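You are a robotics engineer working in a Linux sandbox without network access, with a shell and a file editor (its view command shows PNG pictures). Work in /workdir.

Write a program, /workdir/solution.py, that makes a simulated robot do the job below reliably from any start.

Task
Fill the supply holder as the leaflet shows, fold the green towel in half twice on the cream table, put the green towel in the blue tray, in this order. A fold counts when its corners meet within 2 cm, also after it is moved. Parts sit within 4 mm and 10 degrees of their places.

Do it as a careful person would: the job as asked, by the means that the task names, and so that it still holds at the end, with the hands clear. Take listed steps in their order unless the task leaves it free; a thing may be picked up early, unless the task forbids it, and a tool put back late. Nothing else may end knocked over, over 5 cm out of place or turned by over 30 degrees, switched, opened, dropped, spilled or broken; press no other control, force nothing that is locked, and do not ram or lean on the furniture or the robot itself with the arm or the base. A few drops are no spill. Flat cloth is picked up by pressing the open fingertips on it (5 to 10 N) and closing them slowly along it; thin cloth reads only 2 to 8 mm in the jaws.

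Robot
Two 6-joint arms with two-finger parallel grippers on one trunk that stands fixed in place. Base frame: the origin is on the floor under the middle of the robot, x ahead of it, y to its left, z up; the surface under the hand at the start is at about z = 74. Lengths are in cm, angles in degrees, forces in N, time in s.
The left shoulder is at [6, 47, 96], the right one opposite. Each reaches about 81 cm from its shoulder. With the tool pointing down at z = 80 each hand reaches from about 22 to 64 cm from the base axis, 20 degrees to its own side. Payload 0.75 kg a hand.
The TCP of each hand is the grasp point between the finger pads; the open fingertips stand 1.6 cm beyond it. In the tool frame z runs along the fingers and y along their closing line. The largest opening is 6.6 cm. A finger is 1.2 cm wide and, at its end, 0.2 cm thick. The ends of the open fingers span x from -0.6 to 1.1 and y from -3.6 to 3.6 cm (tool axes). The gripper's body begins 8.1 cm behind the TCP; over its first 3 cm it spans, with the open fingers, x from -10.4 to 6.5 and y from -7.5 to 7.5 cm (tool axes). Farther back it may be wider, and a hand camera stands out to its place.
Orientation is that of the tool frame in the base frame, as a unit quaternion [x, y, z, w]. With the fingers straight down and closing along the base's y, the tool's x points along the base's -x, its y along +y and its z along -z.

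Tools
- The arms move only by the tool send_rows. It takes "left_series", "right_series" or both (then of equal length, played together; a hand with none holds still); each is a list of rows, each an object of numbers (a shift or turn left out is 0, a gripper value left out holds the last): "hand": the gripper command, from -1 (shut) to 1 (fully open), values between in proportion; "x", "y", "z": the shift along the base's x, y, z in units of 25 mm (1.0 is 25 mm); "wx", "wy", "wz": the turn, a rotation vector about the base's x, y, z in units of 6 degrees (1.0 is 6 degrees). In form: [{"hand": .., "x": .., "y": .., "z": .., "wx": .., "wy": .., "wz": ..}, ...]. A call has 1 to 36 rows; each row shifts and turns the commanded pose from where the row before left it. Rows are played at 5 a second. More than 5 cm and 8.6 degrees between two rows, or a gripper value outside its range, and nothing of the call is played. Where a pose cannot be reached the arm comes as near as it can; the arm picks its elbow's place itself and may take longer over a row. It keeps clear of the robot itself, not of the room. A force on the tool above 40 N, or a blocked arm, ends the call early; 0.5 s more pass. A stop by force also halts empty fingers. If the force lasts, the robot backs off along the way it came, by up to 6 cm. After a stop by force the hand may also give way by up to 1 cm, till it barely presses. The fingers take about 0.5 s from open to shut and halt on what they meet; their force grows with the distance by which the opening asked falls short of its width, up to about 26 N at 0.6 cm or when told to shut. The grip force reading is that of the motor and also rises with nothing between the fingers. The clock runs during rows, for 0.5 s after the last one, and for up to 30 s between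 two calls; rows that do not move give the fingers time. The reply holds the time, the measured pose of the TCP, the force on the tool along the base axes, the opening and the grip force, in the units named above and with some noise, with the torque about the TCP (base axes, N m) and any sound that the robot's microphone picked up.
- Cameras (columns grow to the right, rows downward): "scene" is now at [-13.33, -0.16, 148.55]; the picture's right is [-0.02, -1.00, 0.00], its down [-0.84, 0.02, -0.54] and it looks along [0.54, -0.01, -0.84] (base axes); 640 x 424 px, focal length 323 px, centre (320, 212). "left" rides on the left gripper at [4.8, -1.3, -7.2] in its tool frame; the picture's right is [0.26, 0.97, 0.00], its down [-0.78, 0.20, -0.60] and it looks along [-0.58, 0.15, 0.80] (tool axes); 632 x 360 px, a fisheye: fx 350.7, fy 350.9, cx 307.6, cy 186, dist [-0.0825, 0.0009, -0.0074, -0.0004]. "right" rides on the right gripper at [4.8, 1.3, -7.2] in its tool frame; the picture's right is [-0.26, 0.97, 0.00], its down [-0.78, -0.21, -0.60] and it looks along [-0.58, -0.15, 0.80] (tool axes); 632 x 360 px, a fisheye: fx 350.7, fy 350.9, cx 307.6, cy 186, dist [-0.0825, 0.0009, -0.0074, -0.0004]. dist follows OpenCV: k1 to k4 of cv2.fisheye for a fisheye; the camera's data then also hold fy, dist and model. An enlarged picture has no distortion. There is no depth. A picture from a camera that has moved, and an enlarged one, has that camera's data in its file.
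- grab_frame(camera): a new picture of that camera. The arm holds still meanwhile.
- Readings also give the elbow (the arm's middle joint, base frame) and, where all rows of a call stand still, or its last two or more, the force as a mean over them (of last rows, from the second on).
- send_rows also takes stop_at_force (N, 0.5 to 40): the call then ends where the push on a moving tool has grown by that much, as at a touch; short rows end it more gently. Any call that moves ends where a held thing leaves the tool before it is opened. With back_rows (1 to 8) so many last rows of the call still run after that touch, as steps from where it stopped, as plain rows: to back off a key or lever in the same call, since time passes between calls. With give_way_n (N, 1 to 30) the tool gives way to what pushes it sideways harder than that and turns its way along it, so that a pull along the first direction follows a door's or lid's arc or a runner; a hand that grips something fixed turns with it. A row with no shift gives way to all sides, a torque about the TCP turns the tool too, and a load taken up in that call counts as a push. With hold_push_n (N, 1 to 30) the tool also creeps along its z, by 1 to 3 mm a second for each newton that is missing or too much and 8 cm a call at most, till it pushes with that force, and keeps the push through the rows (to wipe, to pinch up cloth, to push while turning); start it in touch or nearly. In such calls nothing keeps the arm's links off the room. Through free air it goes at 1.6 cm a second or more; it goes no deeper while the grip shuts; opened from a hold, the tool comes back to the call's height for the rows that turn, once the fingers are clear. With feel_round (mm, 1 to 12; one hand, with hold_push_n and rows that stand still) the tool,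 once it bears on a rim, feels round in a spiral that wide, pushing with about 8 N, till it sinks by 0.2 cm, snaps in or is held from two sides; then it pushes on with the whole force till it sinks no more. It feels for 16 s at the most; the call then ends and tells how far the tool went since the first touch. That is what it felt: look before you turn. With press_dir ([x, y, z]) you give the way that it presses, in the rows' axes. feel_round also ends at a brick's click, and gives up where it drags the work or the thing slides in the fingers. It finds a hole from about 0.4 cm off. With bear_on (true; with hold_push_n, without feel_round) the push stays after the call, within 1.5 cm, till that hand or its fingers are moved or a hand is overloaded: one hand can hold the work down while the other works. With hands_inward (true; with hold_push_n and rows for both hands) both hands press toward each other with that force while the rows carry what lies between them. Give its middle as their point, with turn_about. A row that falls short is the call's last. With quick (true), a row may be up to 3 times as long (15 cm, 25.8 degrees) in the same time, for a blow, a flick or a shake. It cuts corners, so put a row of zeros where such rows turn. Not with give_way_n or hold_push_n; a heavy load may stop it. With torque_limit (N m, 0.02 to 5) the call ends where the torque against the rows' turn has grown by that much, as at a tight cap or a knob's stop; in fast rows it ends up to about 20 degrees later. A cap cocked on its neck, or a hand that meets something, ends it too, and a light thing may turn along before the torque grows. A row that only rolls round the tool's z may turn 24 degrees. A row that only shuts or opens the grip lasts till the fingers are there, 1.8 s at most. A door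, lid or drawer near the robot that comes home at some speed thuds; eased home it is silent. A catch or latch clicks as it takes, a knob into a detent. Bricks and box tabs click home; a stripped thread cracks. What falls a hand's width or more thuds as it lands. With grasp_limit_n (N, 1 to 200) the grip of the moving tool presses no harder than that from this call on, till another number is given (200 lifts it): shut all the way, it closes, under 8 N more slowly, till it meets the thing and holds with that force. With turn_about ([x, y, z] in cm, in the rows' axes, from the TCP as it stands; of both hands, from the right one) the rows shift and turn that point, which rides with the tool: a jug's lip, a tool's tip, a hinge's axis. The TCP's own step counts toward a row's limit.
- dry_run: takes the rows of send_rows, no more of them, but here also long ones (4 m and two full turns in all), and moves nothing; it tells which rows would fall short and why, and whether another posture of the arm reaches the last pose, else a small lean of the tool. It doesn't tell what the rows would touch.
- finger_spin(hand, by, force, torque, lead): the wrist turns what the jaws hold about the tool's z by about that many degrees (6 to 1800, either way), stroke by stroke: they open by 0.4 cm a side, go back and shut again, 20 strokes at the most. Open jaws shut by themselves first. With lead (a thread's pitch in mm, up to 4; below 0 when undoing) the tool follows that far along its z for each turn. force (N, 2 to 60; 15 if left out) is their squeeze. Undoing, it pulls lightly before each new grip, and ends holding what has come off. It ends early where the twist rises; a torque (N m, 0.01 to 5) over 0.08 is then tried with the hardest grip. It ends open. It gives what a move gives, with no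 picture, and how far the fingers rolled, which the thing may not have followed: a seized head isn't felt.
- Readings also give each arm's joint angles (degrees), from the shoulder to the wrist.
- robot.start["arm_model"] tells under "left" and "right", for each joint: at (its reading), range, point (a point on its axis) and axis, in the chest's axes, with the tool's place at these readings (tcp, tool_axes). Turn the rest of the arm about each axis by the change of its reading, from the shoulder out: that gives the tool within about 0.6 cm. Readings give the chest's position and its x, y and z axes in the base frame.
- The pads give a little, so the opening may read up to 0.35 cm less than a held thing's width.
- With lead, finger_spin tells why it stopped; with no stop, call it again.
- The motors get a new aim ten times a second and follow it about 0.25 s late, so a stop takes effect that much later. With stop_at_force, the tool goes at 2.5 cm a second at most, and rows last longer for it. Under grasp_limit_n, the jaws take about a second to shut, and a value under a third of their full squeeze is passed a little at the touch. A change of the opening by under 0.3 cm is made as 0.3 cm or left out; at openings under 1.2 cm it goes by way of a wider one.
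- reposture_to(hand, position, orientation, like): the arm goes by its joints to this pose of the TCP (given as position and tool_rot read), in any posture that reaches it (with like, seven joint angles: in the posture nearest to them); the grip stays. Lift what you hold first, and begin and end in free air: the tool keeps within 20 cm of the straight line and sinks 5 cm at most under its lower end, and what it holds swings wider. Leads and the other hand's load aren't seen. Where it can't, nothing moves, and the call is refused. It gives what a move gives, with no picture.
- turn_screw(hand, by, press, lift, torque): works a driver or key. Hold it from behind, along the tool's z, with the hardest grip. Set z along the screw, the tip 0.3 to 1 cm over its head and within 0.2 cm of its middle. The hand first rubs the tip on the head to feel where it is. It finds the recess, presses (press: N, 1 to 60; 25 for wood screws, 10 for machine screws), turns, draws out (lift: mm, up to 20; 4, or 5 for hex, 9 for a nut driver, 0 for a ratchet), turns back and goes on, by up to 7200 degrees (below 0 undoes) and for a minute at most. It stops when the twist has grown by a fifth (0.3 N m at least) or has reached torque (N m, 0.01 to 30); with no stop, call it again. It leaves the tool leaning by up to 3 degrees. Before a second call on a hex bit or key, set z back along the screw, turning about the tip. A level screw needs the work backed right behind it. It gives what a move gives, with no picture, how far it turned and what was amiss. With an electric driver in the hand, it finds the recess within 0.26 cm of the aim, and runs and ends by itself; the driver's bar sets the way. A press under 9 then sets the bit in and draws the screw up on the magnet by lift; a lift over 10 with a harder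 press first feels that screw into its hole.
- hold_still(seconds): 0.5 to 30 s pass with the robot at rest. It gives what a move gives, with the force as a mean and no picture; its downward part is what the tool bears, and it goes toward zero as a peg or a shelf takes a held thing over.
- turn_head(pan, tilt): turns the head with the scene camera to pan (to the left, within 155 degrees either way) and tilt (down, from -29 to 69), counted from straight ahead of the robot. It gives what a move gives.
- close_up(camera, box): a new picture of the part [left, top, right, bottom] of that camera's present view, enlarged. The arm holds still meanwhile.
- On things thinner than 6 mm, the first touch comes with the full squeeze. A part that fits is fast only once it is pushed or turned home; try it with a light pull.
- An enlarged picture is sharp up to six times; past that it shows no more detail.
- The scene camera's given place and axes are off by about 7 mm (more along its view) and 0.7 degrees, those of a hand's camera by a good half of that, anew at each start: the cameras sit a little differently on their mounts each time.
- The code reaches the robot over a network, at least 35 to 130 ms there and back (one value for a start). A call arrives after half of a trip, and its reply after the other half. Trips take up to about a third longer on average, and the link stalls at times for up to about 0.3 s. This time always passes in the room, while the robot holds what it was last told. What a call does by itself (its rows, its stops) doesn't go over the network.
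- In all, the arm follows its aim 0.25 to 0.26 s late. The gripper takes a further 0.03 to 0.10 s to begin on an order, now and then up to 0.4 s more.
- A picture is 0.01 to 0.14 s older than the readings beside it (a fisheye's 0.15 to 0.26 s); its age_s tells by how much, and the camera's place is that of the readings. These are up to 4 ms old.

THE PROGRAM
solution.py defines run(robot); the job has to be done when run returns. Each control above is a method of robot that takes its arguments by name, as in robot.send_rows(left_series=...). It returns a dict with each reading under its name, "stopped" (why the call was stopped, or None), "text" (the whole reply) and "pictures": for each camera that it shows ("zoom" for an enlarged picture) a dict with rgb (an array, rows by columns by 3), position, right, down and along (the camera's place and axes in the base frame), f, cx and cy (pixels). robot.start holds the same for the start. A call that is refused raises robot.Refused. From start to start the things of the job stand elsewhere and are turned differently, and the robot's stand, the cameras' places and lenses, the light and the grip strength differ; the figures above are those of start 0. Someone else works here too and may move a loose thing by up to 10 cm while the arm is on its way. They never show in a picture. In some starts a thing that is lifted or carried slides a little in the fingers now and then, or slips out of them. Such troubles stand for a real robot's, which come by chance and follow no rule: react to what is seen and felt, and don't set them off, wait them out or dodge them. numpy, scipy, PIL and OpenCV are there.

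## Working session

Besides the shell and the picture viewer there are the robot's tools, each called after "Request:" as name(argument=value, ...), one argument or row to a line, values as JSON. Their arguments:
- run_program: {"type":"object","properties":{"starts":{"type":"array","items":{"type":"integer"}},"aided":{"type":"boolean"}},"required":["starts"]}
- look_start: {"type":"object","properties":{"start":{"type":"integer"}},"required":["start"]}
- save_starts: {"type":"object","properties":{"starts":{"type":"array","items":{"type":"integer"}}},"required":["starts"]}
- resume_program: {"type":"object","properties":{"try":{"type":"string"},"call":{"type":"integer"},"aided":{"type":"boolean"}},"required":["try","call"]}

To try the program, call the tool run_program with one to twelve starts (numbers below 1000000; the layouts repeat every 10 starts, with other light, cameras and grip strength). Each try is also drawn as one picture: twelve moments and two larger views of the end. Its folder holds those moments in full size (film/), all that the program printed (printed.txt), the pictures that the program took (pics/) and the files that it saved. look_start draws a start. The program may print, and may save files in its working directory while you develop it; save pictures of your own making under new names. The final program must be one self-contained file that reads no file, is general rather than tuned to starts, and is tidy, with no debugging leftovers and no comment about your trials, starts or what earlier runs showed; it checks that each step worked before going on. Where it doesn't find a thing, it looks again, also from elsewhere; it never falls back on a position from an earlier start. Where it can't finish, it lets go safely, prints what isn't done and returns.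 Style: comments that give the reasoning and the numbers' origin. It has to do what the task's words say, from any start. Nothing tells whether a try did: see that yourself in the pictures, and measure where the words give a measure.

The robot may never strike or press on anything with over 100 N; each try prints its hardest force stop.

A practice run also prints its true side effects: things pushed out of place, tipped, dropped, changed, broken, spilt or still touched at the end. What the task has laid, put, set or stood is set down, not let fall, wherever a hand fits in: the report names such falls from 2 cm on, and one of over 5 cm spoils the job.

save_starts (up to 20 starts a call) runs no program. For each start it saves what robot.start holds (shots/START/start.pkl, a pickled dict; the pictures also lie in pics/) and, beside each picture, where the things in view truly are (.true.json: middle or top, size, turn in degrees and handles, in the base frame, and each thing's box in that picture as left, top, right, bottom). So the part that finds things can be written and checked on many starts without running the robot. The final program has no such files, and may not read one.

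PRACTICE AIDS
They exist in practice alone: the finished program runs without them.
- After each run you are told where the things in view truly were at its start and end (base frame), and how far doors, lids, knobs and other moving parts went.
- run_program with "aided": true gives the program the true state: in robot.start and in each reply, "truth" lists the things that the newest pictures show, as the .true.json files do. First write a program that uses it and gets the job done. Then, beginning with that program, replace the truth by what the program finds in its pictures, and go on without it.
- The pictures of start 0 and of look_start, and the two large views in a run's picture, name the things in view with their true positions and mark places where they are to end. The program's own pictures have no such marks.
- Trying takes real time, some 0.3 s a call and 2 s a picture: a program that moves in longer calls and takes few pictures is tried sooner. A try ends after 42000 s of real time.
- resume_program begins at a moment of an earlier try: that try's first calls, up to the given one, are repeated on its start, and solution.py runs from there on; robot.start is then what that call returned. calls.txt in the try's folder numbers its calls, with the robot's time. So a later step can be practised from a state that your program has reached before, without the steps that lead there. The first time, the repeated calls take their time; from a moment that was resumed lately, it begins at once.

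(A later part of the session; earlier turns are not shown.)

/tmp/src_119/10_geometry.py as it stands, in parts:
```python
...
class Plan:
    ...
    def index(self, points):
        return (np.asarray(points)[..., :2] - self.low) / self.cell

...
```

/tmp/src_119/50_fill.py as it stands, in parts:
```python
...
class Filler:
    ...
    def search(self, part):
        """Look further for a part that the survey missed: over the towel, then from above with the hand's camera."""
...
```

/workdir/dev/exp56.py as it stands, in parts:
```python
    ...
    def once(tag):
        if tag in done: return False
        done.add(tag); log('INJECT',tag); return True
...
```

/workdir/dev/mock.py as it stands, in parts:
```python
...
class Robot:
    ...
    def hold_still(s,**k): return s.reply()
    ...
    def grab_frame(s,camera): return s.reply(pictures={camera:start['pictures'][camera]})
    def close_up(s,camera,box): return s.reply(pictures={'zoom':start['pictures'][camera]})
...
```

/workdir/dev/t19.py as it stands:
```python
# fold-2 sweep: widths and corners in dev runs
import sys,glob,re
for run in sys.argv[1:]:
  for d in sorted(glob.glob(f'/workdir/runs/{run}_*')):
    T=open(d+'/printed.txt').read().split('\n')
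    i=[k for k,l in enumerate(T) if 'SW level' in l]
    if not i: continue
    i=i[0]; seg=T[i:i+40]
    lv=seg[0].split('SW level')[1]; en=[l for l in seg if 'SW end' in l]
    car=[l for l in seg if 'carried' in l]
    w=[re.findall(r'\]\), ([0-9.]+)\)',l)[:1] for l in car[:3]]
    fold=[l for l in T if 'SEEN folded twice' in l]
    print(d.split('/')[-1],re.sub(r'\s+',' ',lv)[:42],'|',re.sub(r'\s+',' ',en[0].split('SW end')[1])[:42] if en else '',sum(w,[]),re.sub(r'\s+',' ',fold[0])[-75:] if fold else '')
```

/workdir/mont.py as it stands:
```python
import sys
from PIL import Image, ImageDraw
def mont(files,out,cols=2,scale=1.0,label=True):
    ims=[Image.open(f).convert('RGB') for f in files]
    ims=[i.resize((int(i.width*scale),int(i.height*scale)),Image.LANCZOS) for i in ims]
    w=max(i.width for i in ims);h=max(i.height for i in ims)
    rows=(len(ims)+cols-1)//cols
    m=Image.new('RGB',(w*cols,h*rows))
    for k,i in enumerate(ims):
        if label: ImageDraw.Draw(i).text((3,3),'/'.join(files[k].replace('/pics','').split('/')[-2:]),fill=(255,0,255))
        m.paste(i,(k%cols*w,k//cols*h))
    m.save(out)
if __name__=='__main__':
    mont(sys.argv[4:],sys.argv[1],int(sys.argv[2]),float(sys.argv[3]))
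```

```bash
cd /workdir; sed -i "s#printed.txt#log.txt#" dev/t19.py; python3 dev/t19.py 108 109 112 113 114 | cut -c1-250; grep -n "SW level" -B3 -A22 runs/114_start740/log.txt | head -30 | cut -c1-260; cat dev/devlib.py
```

```text
108_start603  w 6.02 tilt 2.5 in 5.54 out -0.47 F 2.0 1 |  w 0.27 tilt 9.4 in 5.57 out 5.31 F 3.7 18 ['0.27', '0.24', '0.27'] .3]+[[0.3, 0.1, 0.1], [0.4, -0.4, 1.1], [0.4, -1.3, -0.2]] max 1.6 top 76.5
108_start604  w 6.03 tilt 1.4 in 5.16 out -0.87 F 2.5 1 |  w 0.27 tilt 9.3 in 5.59 out 5.33 F 3.3 17 ['0.25', '0.25', '0.25'] +[[-0.4, -0.9, 0.3], [-0.2, -1.1, 0.9], [0.2, -1.3, -0.1]] max 1.4 top 76.3
108_start605  w 5.97 tilt 1.5 in 5.25 out -0.72 F 4.8 1 |  w 0.28 tilt 9.7 in 5.72 out 5.44 F 2.1 15 ['0.25', '0.25', '0.25'] ]+[[0.1, -0.2, 0.2], [-0.2, -0.6, 0.9], [0.2, -1.5, -0.1]] max 1.5 top 76.0
108_start606  w 6.06 tilt 1.7 in 5.33 out -0.73 F 5.5 1 |  w 0.63 tilt 9.0 in 5.8 out 5.17 F 3.2 16. ['0.24', '0.24', '0.24'] .2]+[[0.5, 0.2, 0.2], [0.2, -0.3, 0.9], [0.2, -1.3, -0.1]] max 1.6 top 76.3
108_start608  w 6.07 tilt 1.7 in 5.43 out -0.64 F 3.7 1 |  w 0.63 tilt 9.5 in 5.96 out 5.34 F 4.3 16 ['0.27', '0.25', '0.25'] +[[-0.2, -0.7, 0.3], [-0.4, -1.0, 0.6], [0.1, -1.3, -0.1]] max 1.3 top 76.2
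108_start609  w 6.04 tilt 1.5 in 5.35 out -0.68 F 2.2 1 |  w 0.79 tilt 8.8 in 5.69 out 4.91 F 3.7 16 ['0.26', '0.26', '0.26'] +[[-0.2, -0.2, 0.1], [-0.2, -0.6, 1.0], [0.5, -1.5, -0.1]] max 1.6 top 76.4
108_start610  w 6.02 tilt 1.3 in 5.16 out -0.85 F 2.4 1 |  w 0.29 tilt 8.9 in 5.08 out 4.79 F 2.1 15 ['0.26', '0.24', '0.24'] ]+[[0.0, -0.2, 0.2], [-0.3, -0.7, 0.9], [0.1, -1.3, -0.1]] max 1.3 top 76.4
108_start611  w 6.0 tilt 1.6 in 5.21 out -0.79 F 3.5 17 |  w 0.28 tilt 9.5 in 5.66 out 5.38 F 3.2 17 ['0.28', '0.28', '0.25'] 2]+[[0.3, -0.5, 0.2], [0.4, -0.8, 1.1], [0.2, -1.3, -0.1]] max 1.4 top 76.3
108_start612  w 6.05 tilt 2.4 in 5.44 out -0.6 F 2.3 17 |  w 0.27 tilt 9.5 in 5.29 out 5.03 F 3.2 18 ['0.27', '0.24', '0.27'] 2]+[[0.2, -0.4, 0.2], [0.1, -0.7, 1.2], [0.4, -1.4, -0.1]] max 1.5 top 76.2
108_start613  w 5.98 tilt 1.5 in 5.17 out -0.81 F 3.1 1 |  w 0.28 tilt 9.2 in 5.4 out 5.12 F 4.1 17. ['0.26', '0.25', '0.26'] ]+[[0.0, -0.3, 0.3], [-0.3, -0.8, 0.8], [0.5, -1.3, -0.1]] max 1.4 top 76.3
108_start614  w 6.05 tilt 1.5 in 5.31 out -0.74 F 0.8 1 |  w 0.3 tilt 9.4 in 5.37 out 5.08 F 1.6 16. ['0.28', '0.25', '0.25'] 2]+[[0.3, -0.3, 0.2], [0.1, -0.7, 0.9], [0.3, -1.2, -0.1]] max 1.2 top 76.4
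108_start617  w 5.99 tilt 1.5 in 5.21 out -0.78 F 4.2 1 |  w 0.38 tilt 9.1 in 5.53 out 5.16 F 3.7 15 ['0.31', '0.31', '0.32'] 2]+[[0.2, -0.6, 0.2], [0.2, -0.9, 1.0], [0.4, -1.3, -0.1]] max 1.4 top 76.6
109_start615  w 5.95 tilt 1.9 in 5.21 out -0.74 F 2.0 1 |  w 0.29 tilt 9.3 in 5.2 out 4.92 F 1.7 15. ['0.27', '0.26', '0.26'] .2]+[[0.5, 0.2, 0.2], [0.6, -0.3, 1.5], [0.5, -1.4, -0.1]] max 1.9 top 76.7
109_start616  w 6.0 tilt 2.4 in 5.48 out -0.52 F 1.9 18 |  w 0.28 tilt 10.0 in 5.72 out 5.45 F 2.5 1 ['0.27', '0.25', '0.26'] 3]+[[0.2, -0.2, 0.1], [0.2, -0.6, 0.9], [0.3, -1.3, -0.2]] max 1.3 top 76.3
109_start618  w 6.01 tilt 1.6 in 5.28 out -0.73 F 2.7 1 |  w 0.26 tilt 9.7 in 5.58 out 5.33 F 3.4 16 ['0.26', '0.23', '0.23'] .2]+[[0.4, 0.2, 0.2], [0.0, -0.3, 0.9], [0.3, -1.2, -0.1]] max 1.4 top 76.2
109_start619  w 6.01 tilt 1.7 in 5.28 out -0.73 F 0.5 1 |  w 0.31 tilt 9.4 in 5.48 out 5.17 F 3.7 16 ['0.27', '0.27', '0.29'] .2]+[[0.5, 0.3, 0.2], [0.5, -0.1, 1.3], [0.3, -1.2, -0.1]] max 1.8 top 76.6
109_start620  w 6.04 tilt 2.2 in 5.44 out -0.6 F 1.5 16 |  w 0.27 tilt 9.6 in 5.65 out 5.39 F 2.5 16 ['0.27', '0.27', '0.27'] 2]+[[0.2, -0.1, 0.2], [0.3, -0.5, 1.2], [0.3, -1.3, -0.1]] max 1.5 top 76.1
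109_start621  w 6.03 tilt 1.6 in 5.51 out -0.52 F 1.5 1 |  w 0.33 tilt 9.8 in 5.8 out 5.47 F 2.5 16. ['0.3', '0.3', '0.3'] 2]+[[0.1, -0.5, 0.3], [0.2, -0.8, 1.1], [0.3, -1.4, -0.1]] max 1.4 top 76.3
109_start622  w 5.99 tilt 2.0 in 5.44 out -0.55 F 1.7 1 |  w 0.25 tilt 9.5 in 5.58 out 5.33 F 2.1 17 ['0.25', '0.25', '0.25'] 4.1]+[[1.0, 0.4, 0.2], [0.5, -0.9, 0.9], [0.6, -1.5, 0.0]] max 2.0 top 78.4
109_start623  w 5.98 tilt 2.0 in 5.21 out -0.77 F 2.0 1 |  w 0.26 tilt 9.5 in 5.08 out 4.82 F 2.4 17 ['0.25', '0.24', '0.24'] ]+[[0.0, -0.1, 0.2], [-0.2, -0.5, 0.6], [0.2, -1.3, -0.1]] max 1.3 top 76.2
109_start624  w 6.01 tilt 2.2 in 5.53 out -0.48 F 2.7 1 |  w 0.65 tilt 9.2 in 5.73 out 5.09 F 5.2 16 ['0.29', '0.25', '0.25'] +[[-0.2, -0.4, 0.2], [-0.3, -0.9, 1.0], [0.2, -1.5, -0.1]] max 1.5 top 76.0
109_start627  w 6.05 tilt 1.7 in 5.2 out -0.85 F 2.3 17 |  w 0.59 tilt 9.3 in 5.47 out 4.89 F 4.5 16 ['0.27', '0.27', '0.27'] ]+[[-0.1, -0.5, 0.1], [0.2, -0.9, 1.1], [0.3, -1.3, -0.2]] max 1.4 top 76.1
109_start628  w 6.02 tilt 1.7 in 5.19 out -0.83 F 2.9 1 |  w 0.26 tilt 9.4 in 5.29 out 5.03 F 2.8 15 ['0.26', '0.24', '0.24'] ]+[[0.0, -0.2, 0.2], [-0.1, -0.6, 0.8], [0.1, -1.3, -0.1]] max 1.3 top 76.3
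109_start637  w 6.04 tilt 1.3 in 5.1 out -0.94 F 2.0 17 |  w 0.34 tilt 9.0 in 5.29 out 4.96 F 2.2 16 ['0.34', '0.34', '0.34'] +[[-0.1, -0.6, 0.3], [-0.2, -1.0, 1.0], [0.1, -1.5, -0.1]] max 1.5 top 76.0
112_start700  w 6.05 tilt 1.4 in 5.27 out -0.78 F 2.7 1 |  w 0.28 tilt 9.4 in 5.62 out 5.35 F 3.9 17 ['0.28', '0.24', '0.24'] +[[-0.2, -0.5, 0.2], [-0.3, -0.8, 0.7], [0.1, -1.3, -0.2]] max 1.3 top 76.3
112_start701  w 6.04 tilt 1.7 in 5.14 out -0.9 F -0.2 1 |  w 0.27 tilt 9.2 in 5.24 out 4.97 F 2.4 17 ['0.23', '0.23', '0.23'] .2]+[[0.4, 0.1, 0.2], [0.1, -0.4, 0.9], [0.3, -1.2, -0.1]] max 1.3 top 76.4
112_start702  w 6.05 tilt 1.6 in 5.2 out -0.84 F 2.8 15 |  w 0.25 tilt 9.2 in 5.12 out 4.87 F 2.5 17 ['0.24', '0.23', '0.24'] .2]+[[0.4, 0.5, 0.2], [0.3, -0.2, 0.7], [0.2, -1.3, -0.1]] max 1.8 top 76.2
112_start703  w 6.04 tilt 2.0 in 5.56 out -0.48 F 1.5 1 |  w 0.6 tilt 9.4 in 5.89 out 5.3 F 3.4 16.5 ['0.24', '0.24', '0.24'] +[[-0.3, -0.5, 0.1], [-0.5, -0.8, 0.7], [0.4, -1.3, -0.2]] max 1.4 top 76.4
112_start704  w 6.07 tilt 1.5 in 5.31 out -0.76 F 4.6 1 |  w 0.59 tilt 8.9 in 5.53 out 4.95 F 2.0 12 ['0.27', '0.25', '0.25'] ]+[[0.1, -1.7, 0.1], [-0.5, -0.3, 0.2], [0.2, -1.3, -0.2]] max 1.7 top 76.3
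112_start705  w 5.95 tilt 1.7 in 5.25 out -0.7 F 2.7 16 |  w 0.68 tilt 9.5 in 5.69 out 5.02 F 3.9 15 ['0.27', '0.27', '0.27'] ]+[[0.1, -0.4, 0.3], [-0.1, -0.8, 0.8], [0.1, -1.3, -0.1]] max 1.3 top 76.1
112_start706  w 6.05 tilt 1.9 in 5.55 out -0.5 F 2.8 16 |  w 0.31 tilt 10.0 in 5.68 out 5.37 F 1.7 1 ['0.28', '0.27', '0.28'] 2]+[[0.4, -0.6, 0.2], [0.5, -1.0, 1.2], [0.0, -1.4, -0.1]] max 1.6 top 76.2
112_start707  w 6.03 tilt 1.4 in 5.4 out -0.63 F 4.0 15 |  w 0.66 tilt 9.0 in 5.88 out 5.23 F 3.7 16 ['0.27', '0.27', '0.27'] .3]+[[0.5, -0.3, 0.2], [1.1, 0.1, 1.0], [0.6, -1.2, -0.2]] max 1.8 top 78.2
112_start708  w 6.02 tilt 1.5 in 5.29 out -0.73 F 2.0 1 |  w 0.26 tilt 9.4 in 5.62 out 5.37 F 2.8 16 ['0.24', '0.24', '0.24'] +[[-0.1, -0.6, 0.3], [-0.2, -1.1, 0.8], [0.2, -1.4, -0.1]] max 1.4 top 76.2
112_start709  w 5.98 tilt 1.5 in 5.17 out -0.81 F 2.8 1 |  w 0.74 tilt 9.1 in 5.48 out 4.75 F 3.5 16 ['0.25', '0.25', '0.25'] +[[-0.2, -0.7, 0.2], [-0.4, -1.1, 0.7], [0.2, -1.4, -0.2]] max 1.4 top 76.2
112_start712  w 6.02 tilt 2.0 in 5.44 out -0.58 F 1.0 1 |  w 0.27 tilt 9.4 in 5.59 out 5.32 F 1.3 16 ['0.27', '0.24', '0.27'] .2]+[[0.7, 0.3, 0.2], [0.8, -0.2, 1.1], [0.4, -1.3, -0.1]] max 1.7 top 76.1
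112_start717  w 6.05 tilt 1.6 in 5.18 out -0.86 F 3.4 1 |  w 0.32 tilt 8.7 in 5.18 out 4.86 F 4.0 15 ['0.32', '0.32', '0.32'] 3]+[[0.0, -0.6, 0.2], [0.6, -0.8, 0.9], [0.5, -1.4, -0.2]] max 1.5 top 76.2
113_start720  w 5.98 tilt 1.9 in 5.34 out -0.64 F 3.2 1 |  w 0.61 tilt 9.7 in 5.91 out 5.31 F 2.7 17 ['0.26', '0.26', '0.26'] +[[-0.1, -0.7, 0.3], [-0.1, -0.8, 1.1], [0.1, -1.3, -0.1]] max 1.4 top 76.3
113_start721  w 5.98 tilt 2.3 in 5.44 out -0.54 F 2.0 1 |  w 0.26 tilt 9.9 in 5.76 out 5.5 F 3.0 16. ['0.25', '0.24', '0.24'] 2]+[[0.1, 0.0, 0.2], [-0.1, -0.4, 0.8], [0.2, -1.3, -0.1]] max 1.3 top 76.3
113_start722  w 6.05 tilt 1.5 in 5.32 out -0.72 F 1.9 1 |  w 0.36 tilt 8.9 in 5.47 out 5.11 F 3.7 15 ['0.34', '0.32', '0.32'] 2]+[[0.1, -0.7, 0.2], [0.0, -1.1, 0.9], [0.3, -1.4, -0.1]] max 1.4 top 76.2
113_start723  w 5.98 tilt 1.5 in 5.2 out -0.78 F 2.7 17 |  w 0.29 tilt 9.0 in 5.42 out 5.13 F 4.9 16 ['0.27', '0.26', '0.26'] ]+[[0.0, -0.2, 0.2], [-0.2, -0.7, 1.0], [0.4, -1.3, -0.1]] max 1.4 top 76.5
113_start724  w 6.04 tilt 1.7 in 5.36 out -0.67 F 1.2 1 |  w 0.65 tilt 9.3 in 5.52 out 4.88 F 3.5 16 ['0.25', '0.25', '0.25'] 2]+[[0.2, -0.5, 0.2], [0.0, -0.9, 0.8], [0.1, -1.3, -0.1]] max 1.3 top 76.2
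113_start725  w 5.95 tilt 1.3 in 5.25 out -0.7 F 5.7 18 |  w 0.64 tilt 8.9 in 5.88 out 5.24 F 2.5 16 ['0.26', '0.25', '0.26'] ]+[[0.0, -0.4, 0.2], [-0.2, -0.8, 0.7], [0.1, -1.4, -0.1]] max 1.4 top 76.4
113_start726  w 6.05 tilt 1.6 in 5.4 out -0.64 F 1.1 17 |  w 0.29 tilt 9.6 in 5.67 out 5.39 F 2.7 16 ['0.26', '0.24', '0.24'] .3]+[[1.8, 0.4, 0.1], [-0.1, 0.0, 0.3], [0.3, -1.2, -0.2]] max 2.2 top 76.7
113_start727  w 6.04 tilt 1.9 in 5.54 out -0.5 F 4.1 16 |  w 0.43 tilt 9.5 in 5.91 out 5.48 F 3.8 16 ['0.31', '0.31', '0.31'] 2]+[[0.1, -0.3, 0.2], [0.7, -0.7, 0.6], [0.5, -1.3, -0.1]] max 1.4 top 77.0
113_start728  w 5.97 tilt 1.8 in 5.31 out -0.66 F 3.8 1 |  w 0.41 tilt 9.3 in 5.63 out 5.23 F 2.3 15 ['0.32', '0.3', '0.32'] ]+[[-0.1, -0.5, 0.3], [0.2, -0.8, 1.2], [0.2, -1.5, -0.1]] max 1.5 top 76.0
113_start729  w 6.05 tilt 1.9 in 5.41 out -0.64 F 2.6 1 |  w 0.28 tilt 9.6 in 5.44 out 5.16 F 2.6 16 ['0.28', '0.24', '0.24'] 2]+[[0.3, -0.2, 0.2], [0.3, -0.6, 1.2], [0.2, -1.4, -0.1]] max 1.5 top 76.1
113_start737  w 6.05 tilt 1.0 in 5.24 out -0.81 F 5.0 1 |  w 0.66 tilt 8.8 in 5.78 out 5.12 F 4.2 15 ['0.31', '0.31', '0.31'] +[[-0.3, -0.1, 0.1], [-0.2, -0.8, 0.5], [0.4, -1.2, -0.2]] max 1.3 top 76.6
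114_start740  w 6.01 tilt 1.5 in 5.46 out -0.55 F 2.4 1 |  w 0.31 tilt 9.7 in 5.93 out 5.63 F 2.6 13 ['0.28', '0.28', '0.28'] 4.1]+[[0.6, 0.3, 0.2], [0.6, -0.4, 1.4], [0.3, -1.4, 0.0]] max 1.7 top 76.0
114_start741  w 6.02 tilt 1.6 in 5.27 out -0.74 F 0.9 1 |  w 0.48 tilt 9.3 in 5.43 out 4.96 F 1.8 16 ['0.33', '0.33', '0.33'] 2]+[[0.4, -0.1, 0.2], [0.3, -0.5, 1.1], [0.2, -1.3, -0.1]] max 1.4 top 76.3
114_start742  w 6.05 tilt 1.7 in 5.43 out -0.62 F 2.8 1 |  w 0.29 tilt 9.1 in 5.52 out 5.23 F 1.5 15 ['0.26', '0.26', '0.26'] 2]+[[0.3, -0.1, 0.2], [0.3, -0.6, 1.4], [0.2, -1.4, -0.1]] max 1.7 top 76.5
114_start743  w 6.01 tilt 1.5 in 5.16 out -0.85 F 2.4 1 |  w 0.27 tilt 9.2 in 5.18 out 4.92 F 2.4 15 ['0.27', '0.27', '0.27'] 2]+[[0.2, -0.3, 0.2], [0.1, -0.7, 0.7], [0.3, -1.3, -0.1]] max 1.3 top 76.5
114_start744  w 6.01 tilt 1.7 in 5.17 out -0.83 F 3.8 1 |  w 0.27 tilt 9.6 in 5.53 out 5.26 F 3.7 15 ['0.23', '0.23', '0.23'] ]+[[0.0, -0.5, 0.3], [-0.3, -1.0, 0.7], [0.2, -1.2, -0.1]] max 1.3 top 76.2
114_start745  w 6.05 tilt 1.5 in 5.26 out -0.79 F 1.2 1 |  w 0.66 tilt 9.2 in 5.5 out 4.85 F 3.1 16. ['0.24', '0.24', '0.24'] 2]+[[0.4, -0.3, 0.2], [0.3, -0.8, 1.1], [0.1, -1.3, -0.1]] max 1.4 top 76.0
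114_start746  w 5.99 tilt 1.4 in 5.24 out -0.75 F 3.2 1 |  w 0.34 tilt 9.3 in 5.81 out 5.47 F 1.3 16 ['0.32', '0.31', '0.32'] .2]+[[1.4, 0.6, 0.2], [1.1, -0.4, 1.0], [0.3, -1.1, -0.1]] max 2.0 top 77.8
114_start747  w 6.0 tilt 1.6 in 5.15 out -0.84 F 2.8 16 |  w 0.34 tilt 9.6 in 5.53 out 5.2 F 3.5 20. ['0.32', '0.32', '0.32'] ]+[[-0.1, -0.9, 0.2], [0.2, -1.2, 1.0], [0.6, -1.6, -0.1]] max 1.7 top 76.9
114_start748  w 5.98 tilt 2.1 in 5.24 out -0.73 F 2.5 1 |  w 0.6 tilt 9.5 in 5.32 out 4.73 F 3.8 15. ['0.26', '0.26', '0.26'] 2]+[[0.4, -0.1, 0.3], [0.4, -0.4, 1.0], [0.6, -1.4, -0.1]] max 1.5 top 76.5
114_start749  w 6.04 tilt 1.7 in 5.48 out -0.56 F 1.2 1 |  w 0.27 tilt 9.6 in 5.76 out 5.49 F 3.3 16 ['0.26', '0.24', '0.26'] ]+[[0.1, -0.3, 0.2], [-0.1, -0.7, 0.6], [0.3, -1.5, -0.1]] max 1.5 top 76.4
114_start752  w 6.03 tilt 1.9 in 5.31 out -0.71 F 0.8 1 |  w 0.28 tilt 8.8 in 5.2 out 4.93 F 3.1 16. ['0.27', '0.25', '0.27'] 2]+[[0.4, -0.3, 0.2], [0.5, -0.6, 1.2], [0.1, -1.3, -0.1]] max 1.5 top 76.3
114_start757  w 6.06 tilt 1.7 in 5.54 out -0.52 F 2.4 1 |  w 0.63 tilt 9.2 in 5.61 out 4.99 F 4.9 15 ['0.27', '0.27', '0.27'] .2]+[[0.9, 0.3, 0.4], [0.5, -0.8, 0.9], [0.4, -1.4, -0.1]] max 1.8 top 77.1
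27-[226] SEEN folded once [15.04 39.79] [ 33.1  23.3  34.  -18.1  47.8 -17.2  47.2  22. ] [32.4, 22.3, 74.1]+[[0.7, -40.0, 0.1], [1.0, -41.3, 0.1], [0.2, -1.5, 0.0]] max 41.3 top 75.4
28-[230]   new towel 0.0
29-[245]   level [(array([ 40.16, -15.24,  74.34]), array([ 1.51, -0.57,  0.23]), [-2.7, -2.4, 17.1], [-0.2, 0.29, -0.04])]
30:[245]   SW level w 6.01 tilt 1.5 in 5.46 out -0.55 F 2.4 17.1 T 0.2
31-[265]   shut [(array([ 40.91, -11.91,  74.38]), 0.31, array([ 9.72, -1.93, -0.  ]))]
32-[265]   SW end w 0.31 tilt 9.7 in 5.93 out 5.63 F 2.6 13.8 T -0.06
33-[301]   guide [ 0.08 -0.36  0.54] [0.2, 1.3, 10.3] back [0. 0. 0.]
34-[320]   carried [(array([-1.01, -0.3 , -1.2 ]), 0.28), (array([0.63, 0.33, 0.11]), 0.0)]
35-[320]   guided [39.46 -3.66 74.65] [-3.5, 7.2, 7.0]
36-[336] SNAP HUNG 4 [32.9, 0.4, 74.1]+[[0.7, -32.3, 17.2], [2.1, -32.4, 15.3], [0.3, -1.4, 0.0]] max 36.6 top 92.6 0.28 [ 38.71 -27.75  89.91]
37-[337] dragged 0 [32.9, 0.4, 74.1]+[[0.7, -32.3, 17.2], [2.1, -32.4, 15.3], [0.3, -1.4, 0.0]] max 36.6 top 92.6
38-[337]   seen [ 33.52   1.3   31.92 -18.5   47.62 -20.    47.82  -0.5 ]
39-[337]   turn -5.2 end [39.75  0.36 74.  ]
40-[352]   carried [(array([ 0.55, -0.35, -0.23]), 0.28)]
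41-[358]   carried [(array([-0.02,  0.03,  0.22]), 0.28)]
42-[358]   down [-0.32 -3.41  1.72]
43-[369]    tip [39.41 -2.96 74.61] [-2.9, -2.6, 8.4]
44-[383]    tip [39.98 -0.58 74.68] [-2.7, -6.5, 8.1] None
45-[390] SNAP LET 6 [33.0, -0.6, 74.1]+[[0.6, 0.3, 0.2], [0.6, -0.5, 1.6], [0.2, -1.4, 0.0]] max 1.9 top 76.0 0.0 [ 37.67 -21.25  89.38]
46-[390]   before pat [34.75 -1.61 74.  ] [33.0, -0.6, 74.1]+[[0.6, 0.3, 0.2], [0.6, -0.5, 1.6], [0.2, -1.4, 0.0]] max 1.9 top 76.0
47-[403]    pat [0.28 0.2  0.69] [-2.8, -5.1, 9.0]
48-[413] SEEN folded twice [14.9  20.41] [ 33.7   0.4  32.  -19.6  46.4 -20.4  48.4  -0.5] [33.0, -0.5, 74.1]+[[0.6, 0.3, 0.2], [0.6, -0.4, 1.4], [0.3, -1.4, 0.0]] max 1.7 top 76.0
49-[416]   new towel 0.0
50-[438] SNAP pressed 8 [33.1, -0.5, 74.1]+[[0.6, 0.3, 0.2], [0.5, -0.3, 1.3], [0.2, -1.4, 0.0]] max 1.8 top 76.0 6.6 [40.12 -9.82 74.57]
51-[470] slid [-0.15 11.3   0.  ] [0.73 0.25 0.02] [-1.5, -6.6, 9.1] None
52-[478] SEEN folded twice [14.92 20.35] [33.3 11.3 33.7 -8.9 47.9 -8.  48.  12. ] [32.7, 10.3, 74.1]+[[0.5, 0.3, 0.2], [0.5, -0.3, 1.4], [0.3, -1.3, 0.0]] max 1.7 top 76.0
--
62-[509]   guide [ 0.66 -0.79  0.83] [-2.8, 3.9, 12.2]
63-[529]   new towel 7.4
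64-[549]   level [(array([41.06, -6.58, 74.47]), array([4.68, 0.58, 0.52]), [-7.0, -7.1, 17.8], [-0.41, 0.09, -0.12])]

# ---- dev helpers
import pickle as _pickle
LOG=open('log.txt','w')
np.set_printoptions(precision=2,suppress=True,linewidth=200)
import time as _time
_T0=_time.time()
def log(*a): print(f'[{_time.time()-_T0:.0f}]',*a,file=LOG,flush=True)
def truth(rig,name):
    for t in rig.state.get('truth',[]):
        if t['name']==name: return t
def st(arm):
    p,R=arm.pose()
    return f"{arm.side} t={arm.rig.state['t']} p={p} w={rotvec(R@DOWN.T)} F={arm.reading('force')} width={arm.width} gf={arm.reading('gripper_force')}"
def fold_err(rig):
    t=truth(rig,'green towel');c=np.array(t['own_corners']);return f"L {c[3]-c[0]} R {c[2]-c[1]} open {t['lies_open']} top {t['top_z']}"
def tipof(a):
    p,R=a.pose(); return p+TIP*R[:,2]
_K=[0]
def keep(view,things,others=(),mask=None):
    im=view.rgb.copy()
    if mask is not None: im[mask>0]=im[mask>0]//2+np.uint8([40,0,0])
    for t in things:
        for a in seen_edges(view,t,others,mask)[1]: cv2.circle(im,(int(a[0]*16),int(a[1]*16)),11,(0,255,255),-1,cv2.LINE_AA,4)
    _K[0]+=1; cv2.imwrite(f'k{_K[0]:03d}.jpg',im[:,:,::-1])
def tpart(rig,name):
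    t=next((t for t in rig.state.get('truth',[]) if all(w in t['name'] for w in name.split())),None)
    return t and (t['centre'],t['tilt'])
def tfoot(rig,part):
    t=next((t for t in rig.state.get('truth',[]) if all(w in t['name'] for w in part.name.split())),None)
    return t and (np.array(t['centre'])-[0,0,part.height/2+74.8],t['tilt'])

def cs(rig,shot=None):
    if shot is not None: rig.zoom(shot+block([-17,-22,0],[17,22,5]))
    t=truth(rig,'green towel')
    if not t: return 'no truth'
    c=np.array(t['own_corners']);return f"{(c[0]).round(1).tolist()}+{(c[1:]-c[0]).round(1).tolist()} max {norm(c[:,None]-c[None]).max():.1f} top {t['top_z']}"
def keept(t):
    im=t.plan.draw(t.view,t.view.rgb)[90:-90,90:-90].copy()
    for a in t.plan.index(t.outline[::3])-90: im[int(np.clip(a[1],0,im.shape[0]-1)),int(np.clip(a[0],0,im.shape[1]-1))]=(255,0,0)
    _K[0]+=1; cv2.imwrite(f'k{_K[0]:03d}.jpg',np.rot90(im.transpose(1,0,2),2)[:,:,::-1])

def snap(rig,name,p,r=12):
    v=rig.zoom(p+block([-r,-r,0],[r,r,3])); _K[0]+=1; cv2.imwrite(f'k{_K[0]:03d}.jpg',v.rgb[:,:,::-1]); log('SNAP',name,_K[0],cs(rig),round(rig.right.width,2),tipof(rig.right))
def savecal(rig,**k):
    _pickle.dump(dict(k,arms=[{n:getattr(a,n,None) for n in ('sightings','weights','mount','model')} for a in (rig.left,rig.right)],err=rig.scene_error,frame={n:(v if n!='rgb' else None) for n,v in rig.frame.__dict__.items()}),open('cal.pkl','wb'))
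def loadcal(robot):
    import base64
    c=_pickle.loads(base64.b64decode(CAL)); st0=dict(robot.start); st0['arm_model']={s:d['model'] for s,d in zip(('left','right'),c['arms'])}
    class R: start=st0
    rig=Rig(R); rig.robot=robot
    for a,d in zip((rig.left,rig.right),c['arms']): a.__dict__.update(d)
    rig.scene_error=c['err']; rig.frame=View.__new__(View); rig.frame.__dict__.update(c['frame'])
    return rig,c
def corners(rig):
    t=truth(rig,'green towel'); return np.array(t['own_corners']) if t else np.zeros((4,3))
SKIP_FILL=False
def shot(arm,name):
    v=arm.view(arm.rig.call("grab_frame",camera=arm.side)["pictures"][arm.side]); _K[0]+=1
    im=v.rgb[:,:,::-1].copy(); cv2.putText(im,f'{name} {arm.width:.2f}',(200,20),0,.6,(255,0,255),2); cv2.imwrite(f'k{_K[0]:03d}.jpg',im); log('SHOT',name,_K[0],arm.width,tipof(arm),cs(arm.rig))
def saveview(a,name):
    v=a.view(a.rig.call('grab_frame',camera=a.side)['pictures'][a.side]); _pickle.dump({k:x for k,x in v.__dict__.items() if k!='maps'},open(f'{name}_{a.side}.pkl','wb'))
def draw(robot,**k):
    rng=np.random.default_rng(int(abs(robot.start['left_position'][0]*1e4+robot.start['pictures']['scene']['rgb'].sum())))
    return {n:v[rng.integers(len(v))] for n,v in k.items()}
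def pat(rig,spots,z=1.0):
    arm=rig.right; pack=look_for(rig,find_towel,'towel'); c=pack.corners
    for a,b in spots:
        p=c[1]+a*AHEAD+b*unit(c[0]-c[1]); R=tool(90)
        arm.go(tips(p,9,R),tips(p,4,R),speed=17,opening=0.3); arm.go(tips(p,z,R),speed=5); log('  pat',tipof(arm),arm.reading('force')); arm.go(tips(p,7,R),speed=12)
    rig.park(); snap(rig,'PATTED',pack.middle)
def after(*a): pass
def cloth_only():
    global SKIP_FILL; SKIP_FILL=True
    def cal(s):
        first_sighting(s.arm,look_for(s.rig,find_towel,'towel')); s.rig.park()
    Filler.calibrate=cal
def rel(rig):
    t=truth(rig,'blue tray'); c=corners(rig)
    return (c[0]-t['centre'])[:2] if t else None

REC=[]
def record(arm,name,**k):
    v=arm.view(arm.rig.call("grab_frame",camera=arm.side)["pictures"][arm.side])
    REC.append(dict(k,name=name,P=dict(P),width=arm.width,corners=corners(arm.rig),view={n:x for n,x in v.__dict__.items() if n!='maps'}))
    _pickle.dump(REC,open('rec.pkl','wb')); log('REC',name,len(REC)-1,arm.width,cs(arm.rig))
def before(self): pass

SCN=[]
def scene(rig,name,v):
    SCN.append(dict(name=name,corners=corners(rig),tip=tipof(rig.right),view={n:x for n,x in v.__dict__.items() if n!='maps'})); _pickle.dump(SCN,open('scn.pkl','wb'))

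def trayat(rig):
    t=truth(rig,'blue tray'); return np.array(t['centre'][:2]) if t else np.zeros(2)
def trel(rig): return corners(rig)[0][:2]-trayat(rig)
P={}
def tpose(rig,part):
    t=next((t for t in rig.state.get('truth',[]) if all(w in t['name'] for w in part.name.split())),None)
    return t and {k:t[k] for k in t if k not in('name','size','box','handles')}
FV=[]
def saveview2(v,f,part):
    pk=lambda t:(type(t).__name__,getattr(t,'name',None),t.pos,t.axes)
    FV.append(dict(view={n:x for n,x in v.__dict__.items() if n!='maps'},width=f.arm.width,part=pk(part),others=[pk(t) for t in f.others(part)+[f.holder,f.leaflet]],truth=tpose(f.rig,part))); _pickle.dump(FV,open('fv.pkl','wb'))
```

```bash
cd /workdir
cat > dev/probe.py <<'EOF'
import numpy as np
def run(robot):
    s=robot.start
    print({k:s.get(k) for k in ('t','right_grip_width','right_gripper_force','right_position','right_force','left_position')})
    r=robot.close_up(camera='scene',box=[260,170,520,342])
    for t in r.get('truth',[]):
        if 'towel' in t['name']: print(np.round(t['own_corners'],1).tolist(),t['top_z'])
    robot.grab_frame(camera='right'); robot.grab_frame(camera='left')
    r=robot.hold_still(seconds=0.5); print(r['right_grip_width'])
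EOF
cp dev/probe.py solution.py
```

```text
(no output)
```

Request:
resume_program(
  try="119_start760",
  call=231,
  aided=true,
)

```text
start 760: the program crashed; ended at 290 s after 1 calls; force stops 0; side effects: gamchha is still touched; picture: runs/120_start760/film.png
truly, at the start (base frame, cm): green wire spool middle [43.4, 43.1, 75.5], turned -92.0 degrees; red wire spool middle [40.3, 54.5, 75.5], turned -176.0 degrees; black wire spool middle [36.3, 27.5, 75.5], turned -26.0 degrees; glue bottle middle [49.8, 50.3, 77.9], turned -51.0 degrees; blue fuse jar middle [36.3, 34.7, 76.1], turned -118.0 degrees; yellow grease pot middle [34.6, 42.6, 75.6], turned 12.0 degrees; green towel middle [42.1, 2.2, 74.1], its own corners [[26.1, 21.8, 74.1], [29.5, -18.2, 74.1], [57.2, -16.9, 74.1], [53.8, 23.0, 74.1]], 100% lying open; cream table top [60.0, 1.5, 74.0], turned -90.0 degrees; towel tray top [45.0, -33.0, 74.4], turned -90.0 degrees; leaflet middle [75.4, 29.7, 87.3], turned -102.0 degrees
truly, at the end (base frame, cm): green wire spool middle [58.1, 28.7, 76.3], turned -93.0 degrees; red wire spool middle [58.1, 43.2, 76.3], turned -175.0 degrees; black wire spool middle [58.3, 35.9, 76.3], turned 13.0 degrees; glue bottle middle [52.0, 43.1, 78.7], turned -52.0 degrees; blue fuse jar middle [52.0, 36.0, 76.9], turned -120.0 degrees; yellow grease pot middle [52.0, 28.8, 76.4], turned 11.0 degrees; green towel middle [41.1, -18.2, 80.0], its own corners [[35.9, 0.1, 74.2], [35.9, -31.6, 92.2], [37.0, -31.9, 89.2], [36.2, -1.1, 74.1]], 38% lying open; cream table top [60.0, 1.5, 74.0], turned -90.0 degrees; towel tray top [45.0, -33.0, 74.4], turned -90.0 degrees; blue tray middle [45.0, -33.0, 75.7], turned -90.0 degrees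; leaflet middle [75.4, 29.7, 87.3], turned -102.0 degrees
{'t': 290.3, 'right_grip_width': 0.33, 'right_gripper_force': 5.0, 'right_position': [40.35, -28.97, 91.01], 'right_force': [-0.1, 0.9, -3.5], 'left_position': [33.85, 35.38, 98.77]}
[[35.9, 0.1, 74.2], [35.9, -31.6, 92.2], [37.0, -31.9, 89.2], [36.2, -1.1, 74.1]] 92.8
Traceback (most recent call last):
  File "solution.py", line 7, in run
    if 'towel' in t['name']: print(np.round(t['own_corners'],1).tolist(),t['top_z'])
                                            ~^^^^^^^^^^^^^^^
KeyError: 'own_corners'
```

```bash
cd /workdir; cp dev/final_119.py solution.py; ls runs/120_start760/pics; F="runs/120_start760/pics/$(ls runs/120_start760/pics | grep zoom.png | tail -1)"; for s in 740 741 746 747 757; do F="$F runs/114_start$s/k00$(grep -o 'SNAP HUNG [0-9]' runs/114_start$s/log.txt | head -1 | cut -d' ' -f3).jpg"; done; F="$F runs/113_start726/k00$(grep -o 'SNAP HUNG [0-9]' runs/113_start726/log.txt | head -1 | cut -d' ' -f3).jpg runs/112_start707/k00$(grep -o 'SNAP HUNG [0-9]' runs/112_start707/log.txt | head -1 | cut -d' ' -f3).jpg runs/109_start622/k00$(grep -o 'SNAP HUNG [0-9]' runs/109_start622/log.txt | head -1 | cut -d' ' -f3).jpg"; python3 mont.py /tmp/m.png 3 0.8 $F
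```

```text
265_zoom.json
265_zoom.png
266_zoom.json
266_zoom.png
```

View /tmp/m.png

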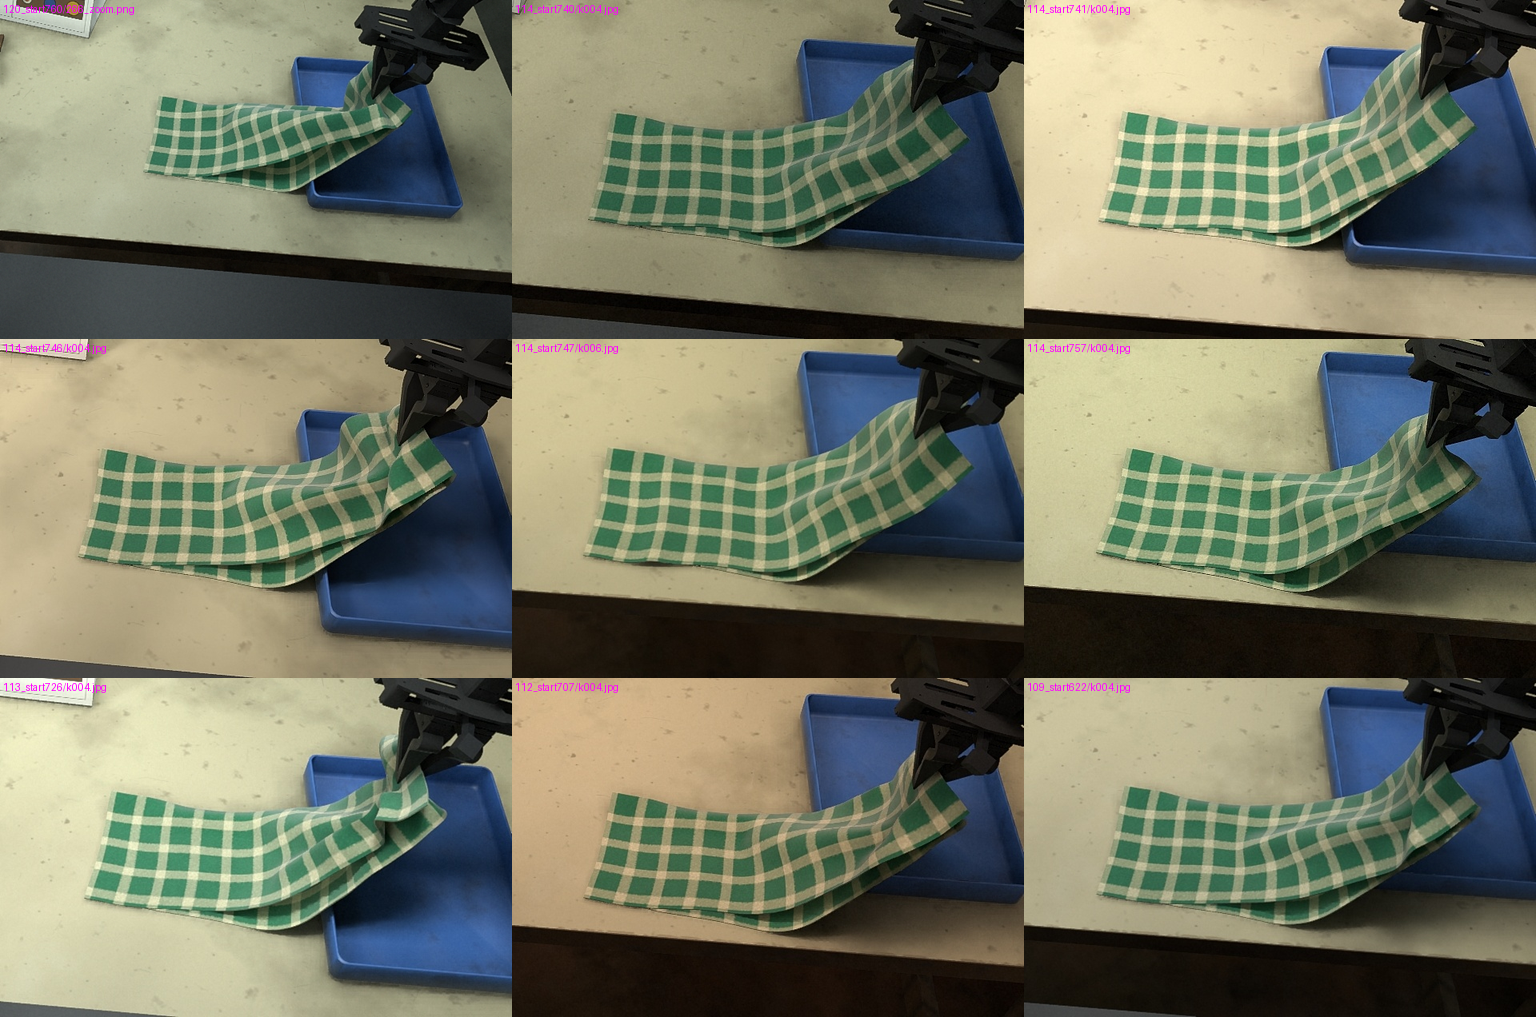

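```bash
cd /workdir; cat > dev/t20.py <<'EOF'
# fold-2 ridge table
import sys,glob,re,numpy as np
def C(l):
    m=re.search(r'(\[[^\[\]]*\])\+(\[\[.*\]\]) max (\S+) top (\S+)',l)
    return (np.array(eval(m.group(1))),np.array(eval(m.group(2))),float(m.group(3)),float(m.group(4))) if m else None
num=lambda s:np.array([float(x) for x in re.findall(r'-?\d+\.?\d*',s)])
R=[]
for run in sys.argv[1:]:
  for d in sorted(glob.glob(f'/workdir/runs/{run}_*')):
    try:
        T=open(d+'/log.txt').read().split('\n'); f=lambda k,n=0:[l for l in T if k in l][n]
        i=T.index(f('SW level')); once=C([l for l in T[:i] if 'SEEN folded once' in l][-1]); hung=C(f('SNAP HUNG')); two=C(f('SEEN folded twice'))
        lv=num(f('SW level').split('SW level')[1]); en=num(f('SW end').split('SW end')[1]); tip=num(f('SNAP HUNG').split('top')[1])[2:]
        p=num(T[i-1].split('level')[1].split('),')[0]); q=num([l for l in T[i:] if 'shut' in l][0].split('shut')[1])
        w=num(f('SNAP HUNG').split('top')[1])[1]
        stops=sum('closing' in l for l in T[i:T.index(f('SW end'))])
        c1,c2=once[0]+once[1][0],once[0]+once[1][1]
        R.append((d.split('/')[-1][:3]+'_'+d[-3:],two[3]-74,two[2],two[1][0,0],hung[1][0,2]-hung[1][1,2],hung[1][0,0]-hung[1][1,0],hung[0][2]+hung[1][0,2]-tip[2],hung[0][0]+hung[1][0,0]-tip[0],lv[2],en[2],p[1]-c2[1],q[1]-c2[1],p[0]-c1[0],q[0]-c1[0],c1[1]-c2[1],c1[0]-c2[0],w,stops,once[3]-74,c1[0],hung[1][2,1]))
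    except Exception as e: pass
names='top2 max2 C1x dzH dxH z1tip x1tip in0 in1 y0 y1 x0 x1 dy12 dx12 w stops top1 x C3y'.split()
print(len(R)); print(' '*7,*['%5s'%n for n in names])
R.sort(key=lambda r:-r[1])
for r in R[:16]+R[-5:]: print(r[0],*['%5.2f'%v for v in r[1:]])
A=np.array([r[1:] for r in R]); print('mean   ',*['%5.2f'%v for v in A.mean(0)]); print('sd     ',*['%5.2f'%v for v in A.std(0)])
print('corr   ',*['%5.2f'%v for v in np.corrcoef(A.T)[0]]); print('corrC1x',*['%5.2f'%v for v in np.corrcoef(A.T)[2]])
EOF
python3 dev/t20.py 090 091 097 101 104 105 106 107 108 109 112 113 114
```

```text
125
         top2  max2   C1x   dzH   dxH z1tip x1tip   in0   in1    y0    y1    x0    x1  dy12  dx12     w stops  top1     x   C3y
109_622  4.40  2.00  1.00  2.00 -1.50  1.53 -4.06  5.44  5.58  2.04  5.04  6.11  6.60  1.40 -0.30  0.25  0.00  1.30 33.50 -1.50
112_707  4.20  1.80  0.50  2.60 -1.20  1.73 -5.29  5.40  5.88  2.94  6.08  7.06  8.03  1.20 -0.20  0.27  0.00  1.50 38.10 -1.10
114_746  3.80  2.00  1.40  1.70 -1.10  0.77 -4.56  5.24  5.81  2.44  5.83  6.95  7.79  1.20 -0.20  0.32  0.00  1.40 33.10 -1.10
105_474  3.50  6.60  6.40  4.20 -2.80  3.15 -6.37  5.50  5.79  2.57  5.77  7.54  8.11  1.30 -0.40  0.24  0.00  1.30 32.20 -1.30
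090_398  3.20  1.50  0.30  2.10 -1.60  0.85 -3.62  5.24  5.41  2.03  5.09  6.05  6.74  1.20 -0.20  0.25  0.00  1.70 34.00 -1.20
091_432  3.20  1.40  0.20  1.80 -1.50  1.18 -4.70  5.36  5.52  3.69  6.71  6.79  7.19  1.40 -0.20  0.25  0.00  1.40 32.90 -1.40
114_757  3.10  1.80  0.90  0.80  0.00  0.17 -4.39  5.54  5.61  2.39  5.16  7.38  8.46  1.20 -0.20  0.27  0.00  1.40 38.20 -1.30
106_486  3.00  1.60  0.70  2.30 -2.10  1.41 -2.56  5.21  5.59  1.91  5.09  4.14  4.89  1.10 -0.20  0.32  0.00  1.50 36.10 -1.00
113_727  3.00  1.40  0.10  3.80 -2.70  2.52 -7.02  5.54  5.91  2.23  5.41  9.25 10.04  1.30 -0.40  0.31  0.00  1.50 38.80 -1.30
090_417  2.90  1.50  0.60  2.90 -3.00  1.79 -4.79  5.07  5.11  2.48  5.39  5.56  6.25  1.30 -0.40  0.27  0.00  1.60 38.30 -1.40
114_747  2.90  1.70 -0.10  2.20 -1.90  1.03 -5.21  5.15  5.53  2.64  5.83  6.63  7.28  1.10 -0.20  0.32  0.00  1.60 38.30 -1.50
090_392  2.80  1.60  0.40  2.10 -1.70  1.51 -5.65  5.19  5.47  2.43  5.56  7.37  7.92  1.30 -0.40  0.27  0.00  1.50 33.40 -1.40
106_484  2.80  1.50  0.30  2.20 -1.70  1.37 -5.35  5.17  5.49  2.79  5.97  6.86  7.28  1.30 -0.30  0.27  0.00  1.50 32.80 -1.40
107_496  2.70  1.30  0.70  2.70 -2.00  1.57 -5.50  5.24  5.48  3.50  6.63  6.87  7.97  1.20 -0.20  0.27  0.00  1.50 33.00 -1.10
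107_499  2.70  1.50  0.00  2.00 -1.60  0.88 -3.75  5.37  5.90  2.63  5.83  5.74  6.57  1.20 -0.20  0.26  0.00  1.60 34.20 -1.10
107_607  2.70  1.30 -0.10  2.10 -1.30  1.25 -4.80  5.46  5.67  1.89  4.79  6.81  7.75  1.10 -0.10  0.28  0.00  1.30 38.10 -1.10
113_728  2.00  1.50 -0.10  2.00 -1.80  1.09 -4.10  5.31  5.63  1.73  4.84  5.40  5.87  1.40 -0.50  0.32  0.00  1.30 34.50 -1.50
114_740  2.00  1.70  0.60  1.90 -1.40  1.39 -5.11  5.46  5.93  3.76  7.09  7.06  7.81  1.30 -0.30  0.28  0.00  1.40 33.10 -1.40
114_745  2.00  1.40  0.40  3.00 -2.60  1.92 -4.77  5.26  5.50  2.73  5.68  5.51  6.26  1.30 -0.40  0.24  0.00  1.40 34.90 -1.30
106_487  1.90  1.70  0.20  2.00 -1.60  1.26 -6.42  5.18  5.75  1.85  5.29  8.18  9.03  1.30 -0.40  0.31  0.00  1.40 38.60 -1.40
107_600  1.90  1.80  0.60  1.90 -1.40  1.36 -4.10  5.29  5.56  3.19  6.26  5.95  6.98  1.10 -0.40  0.27  0.00  1.40 33.10 -1.20
mean     2.38  1.54  0.26  2.25 -1.72  1.35 -4.62  5.29  5.53  2.43  5.48  6.54  7.26  1.26 -0.26  0.27  0.00  1.42 34.21 -1.29
sd       0.39  0.49  0.64  0.57  0.45  0.50  0.90  0.12  0.21  0.81  0.82  0.93  0.94  0.08  0.09  0.02  0.00  0.09  1.95  0.10
corr     1.00  0.35  0.40  0.05  0.06  0.09 -0.11  0.11  0.11  0.03  0.04  0.11  0.11 -0.10  0.08  0.02   nan  0.15  0.10  0.14
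corrC1x  0.40  0.91  1.00  0.32 -0.19  0.43 -0.18  0.19  0.09  0.02  0.05  0.04  0.04 -0.06 -0.13 -0.15   nan -0.11 -0.14  0.07
numpy/lib/_function_base_impl.py:3065: RuntimeWarning: invalid value encountered in divide
  c /= stddev[:, None]
numpy/lib/_function_base_impl.py:3066: RuntimeWarning: invalid value encountered in divide
  c /= stddev[None, :]
```

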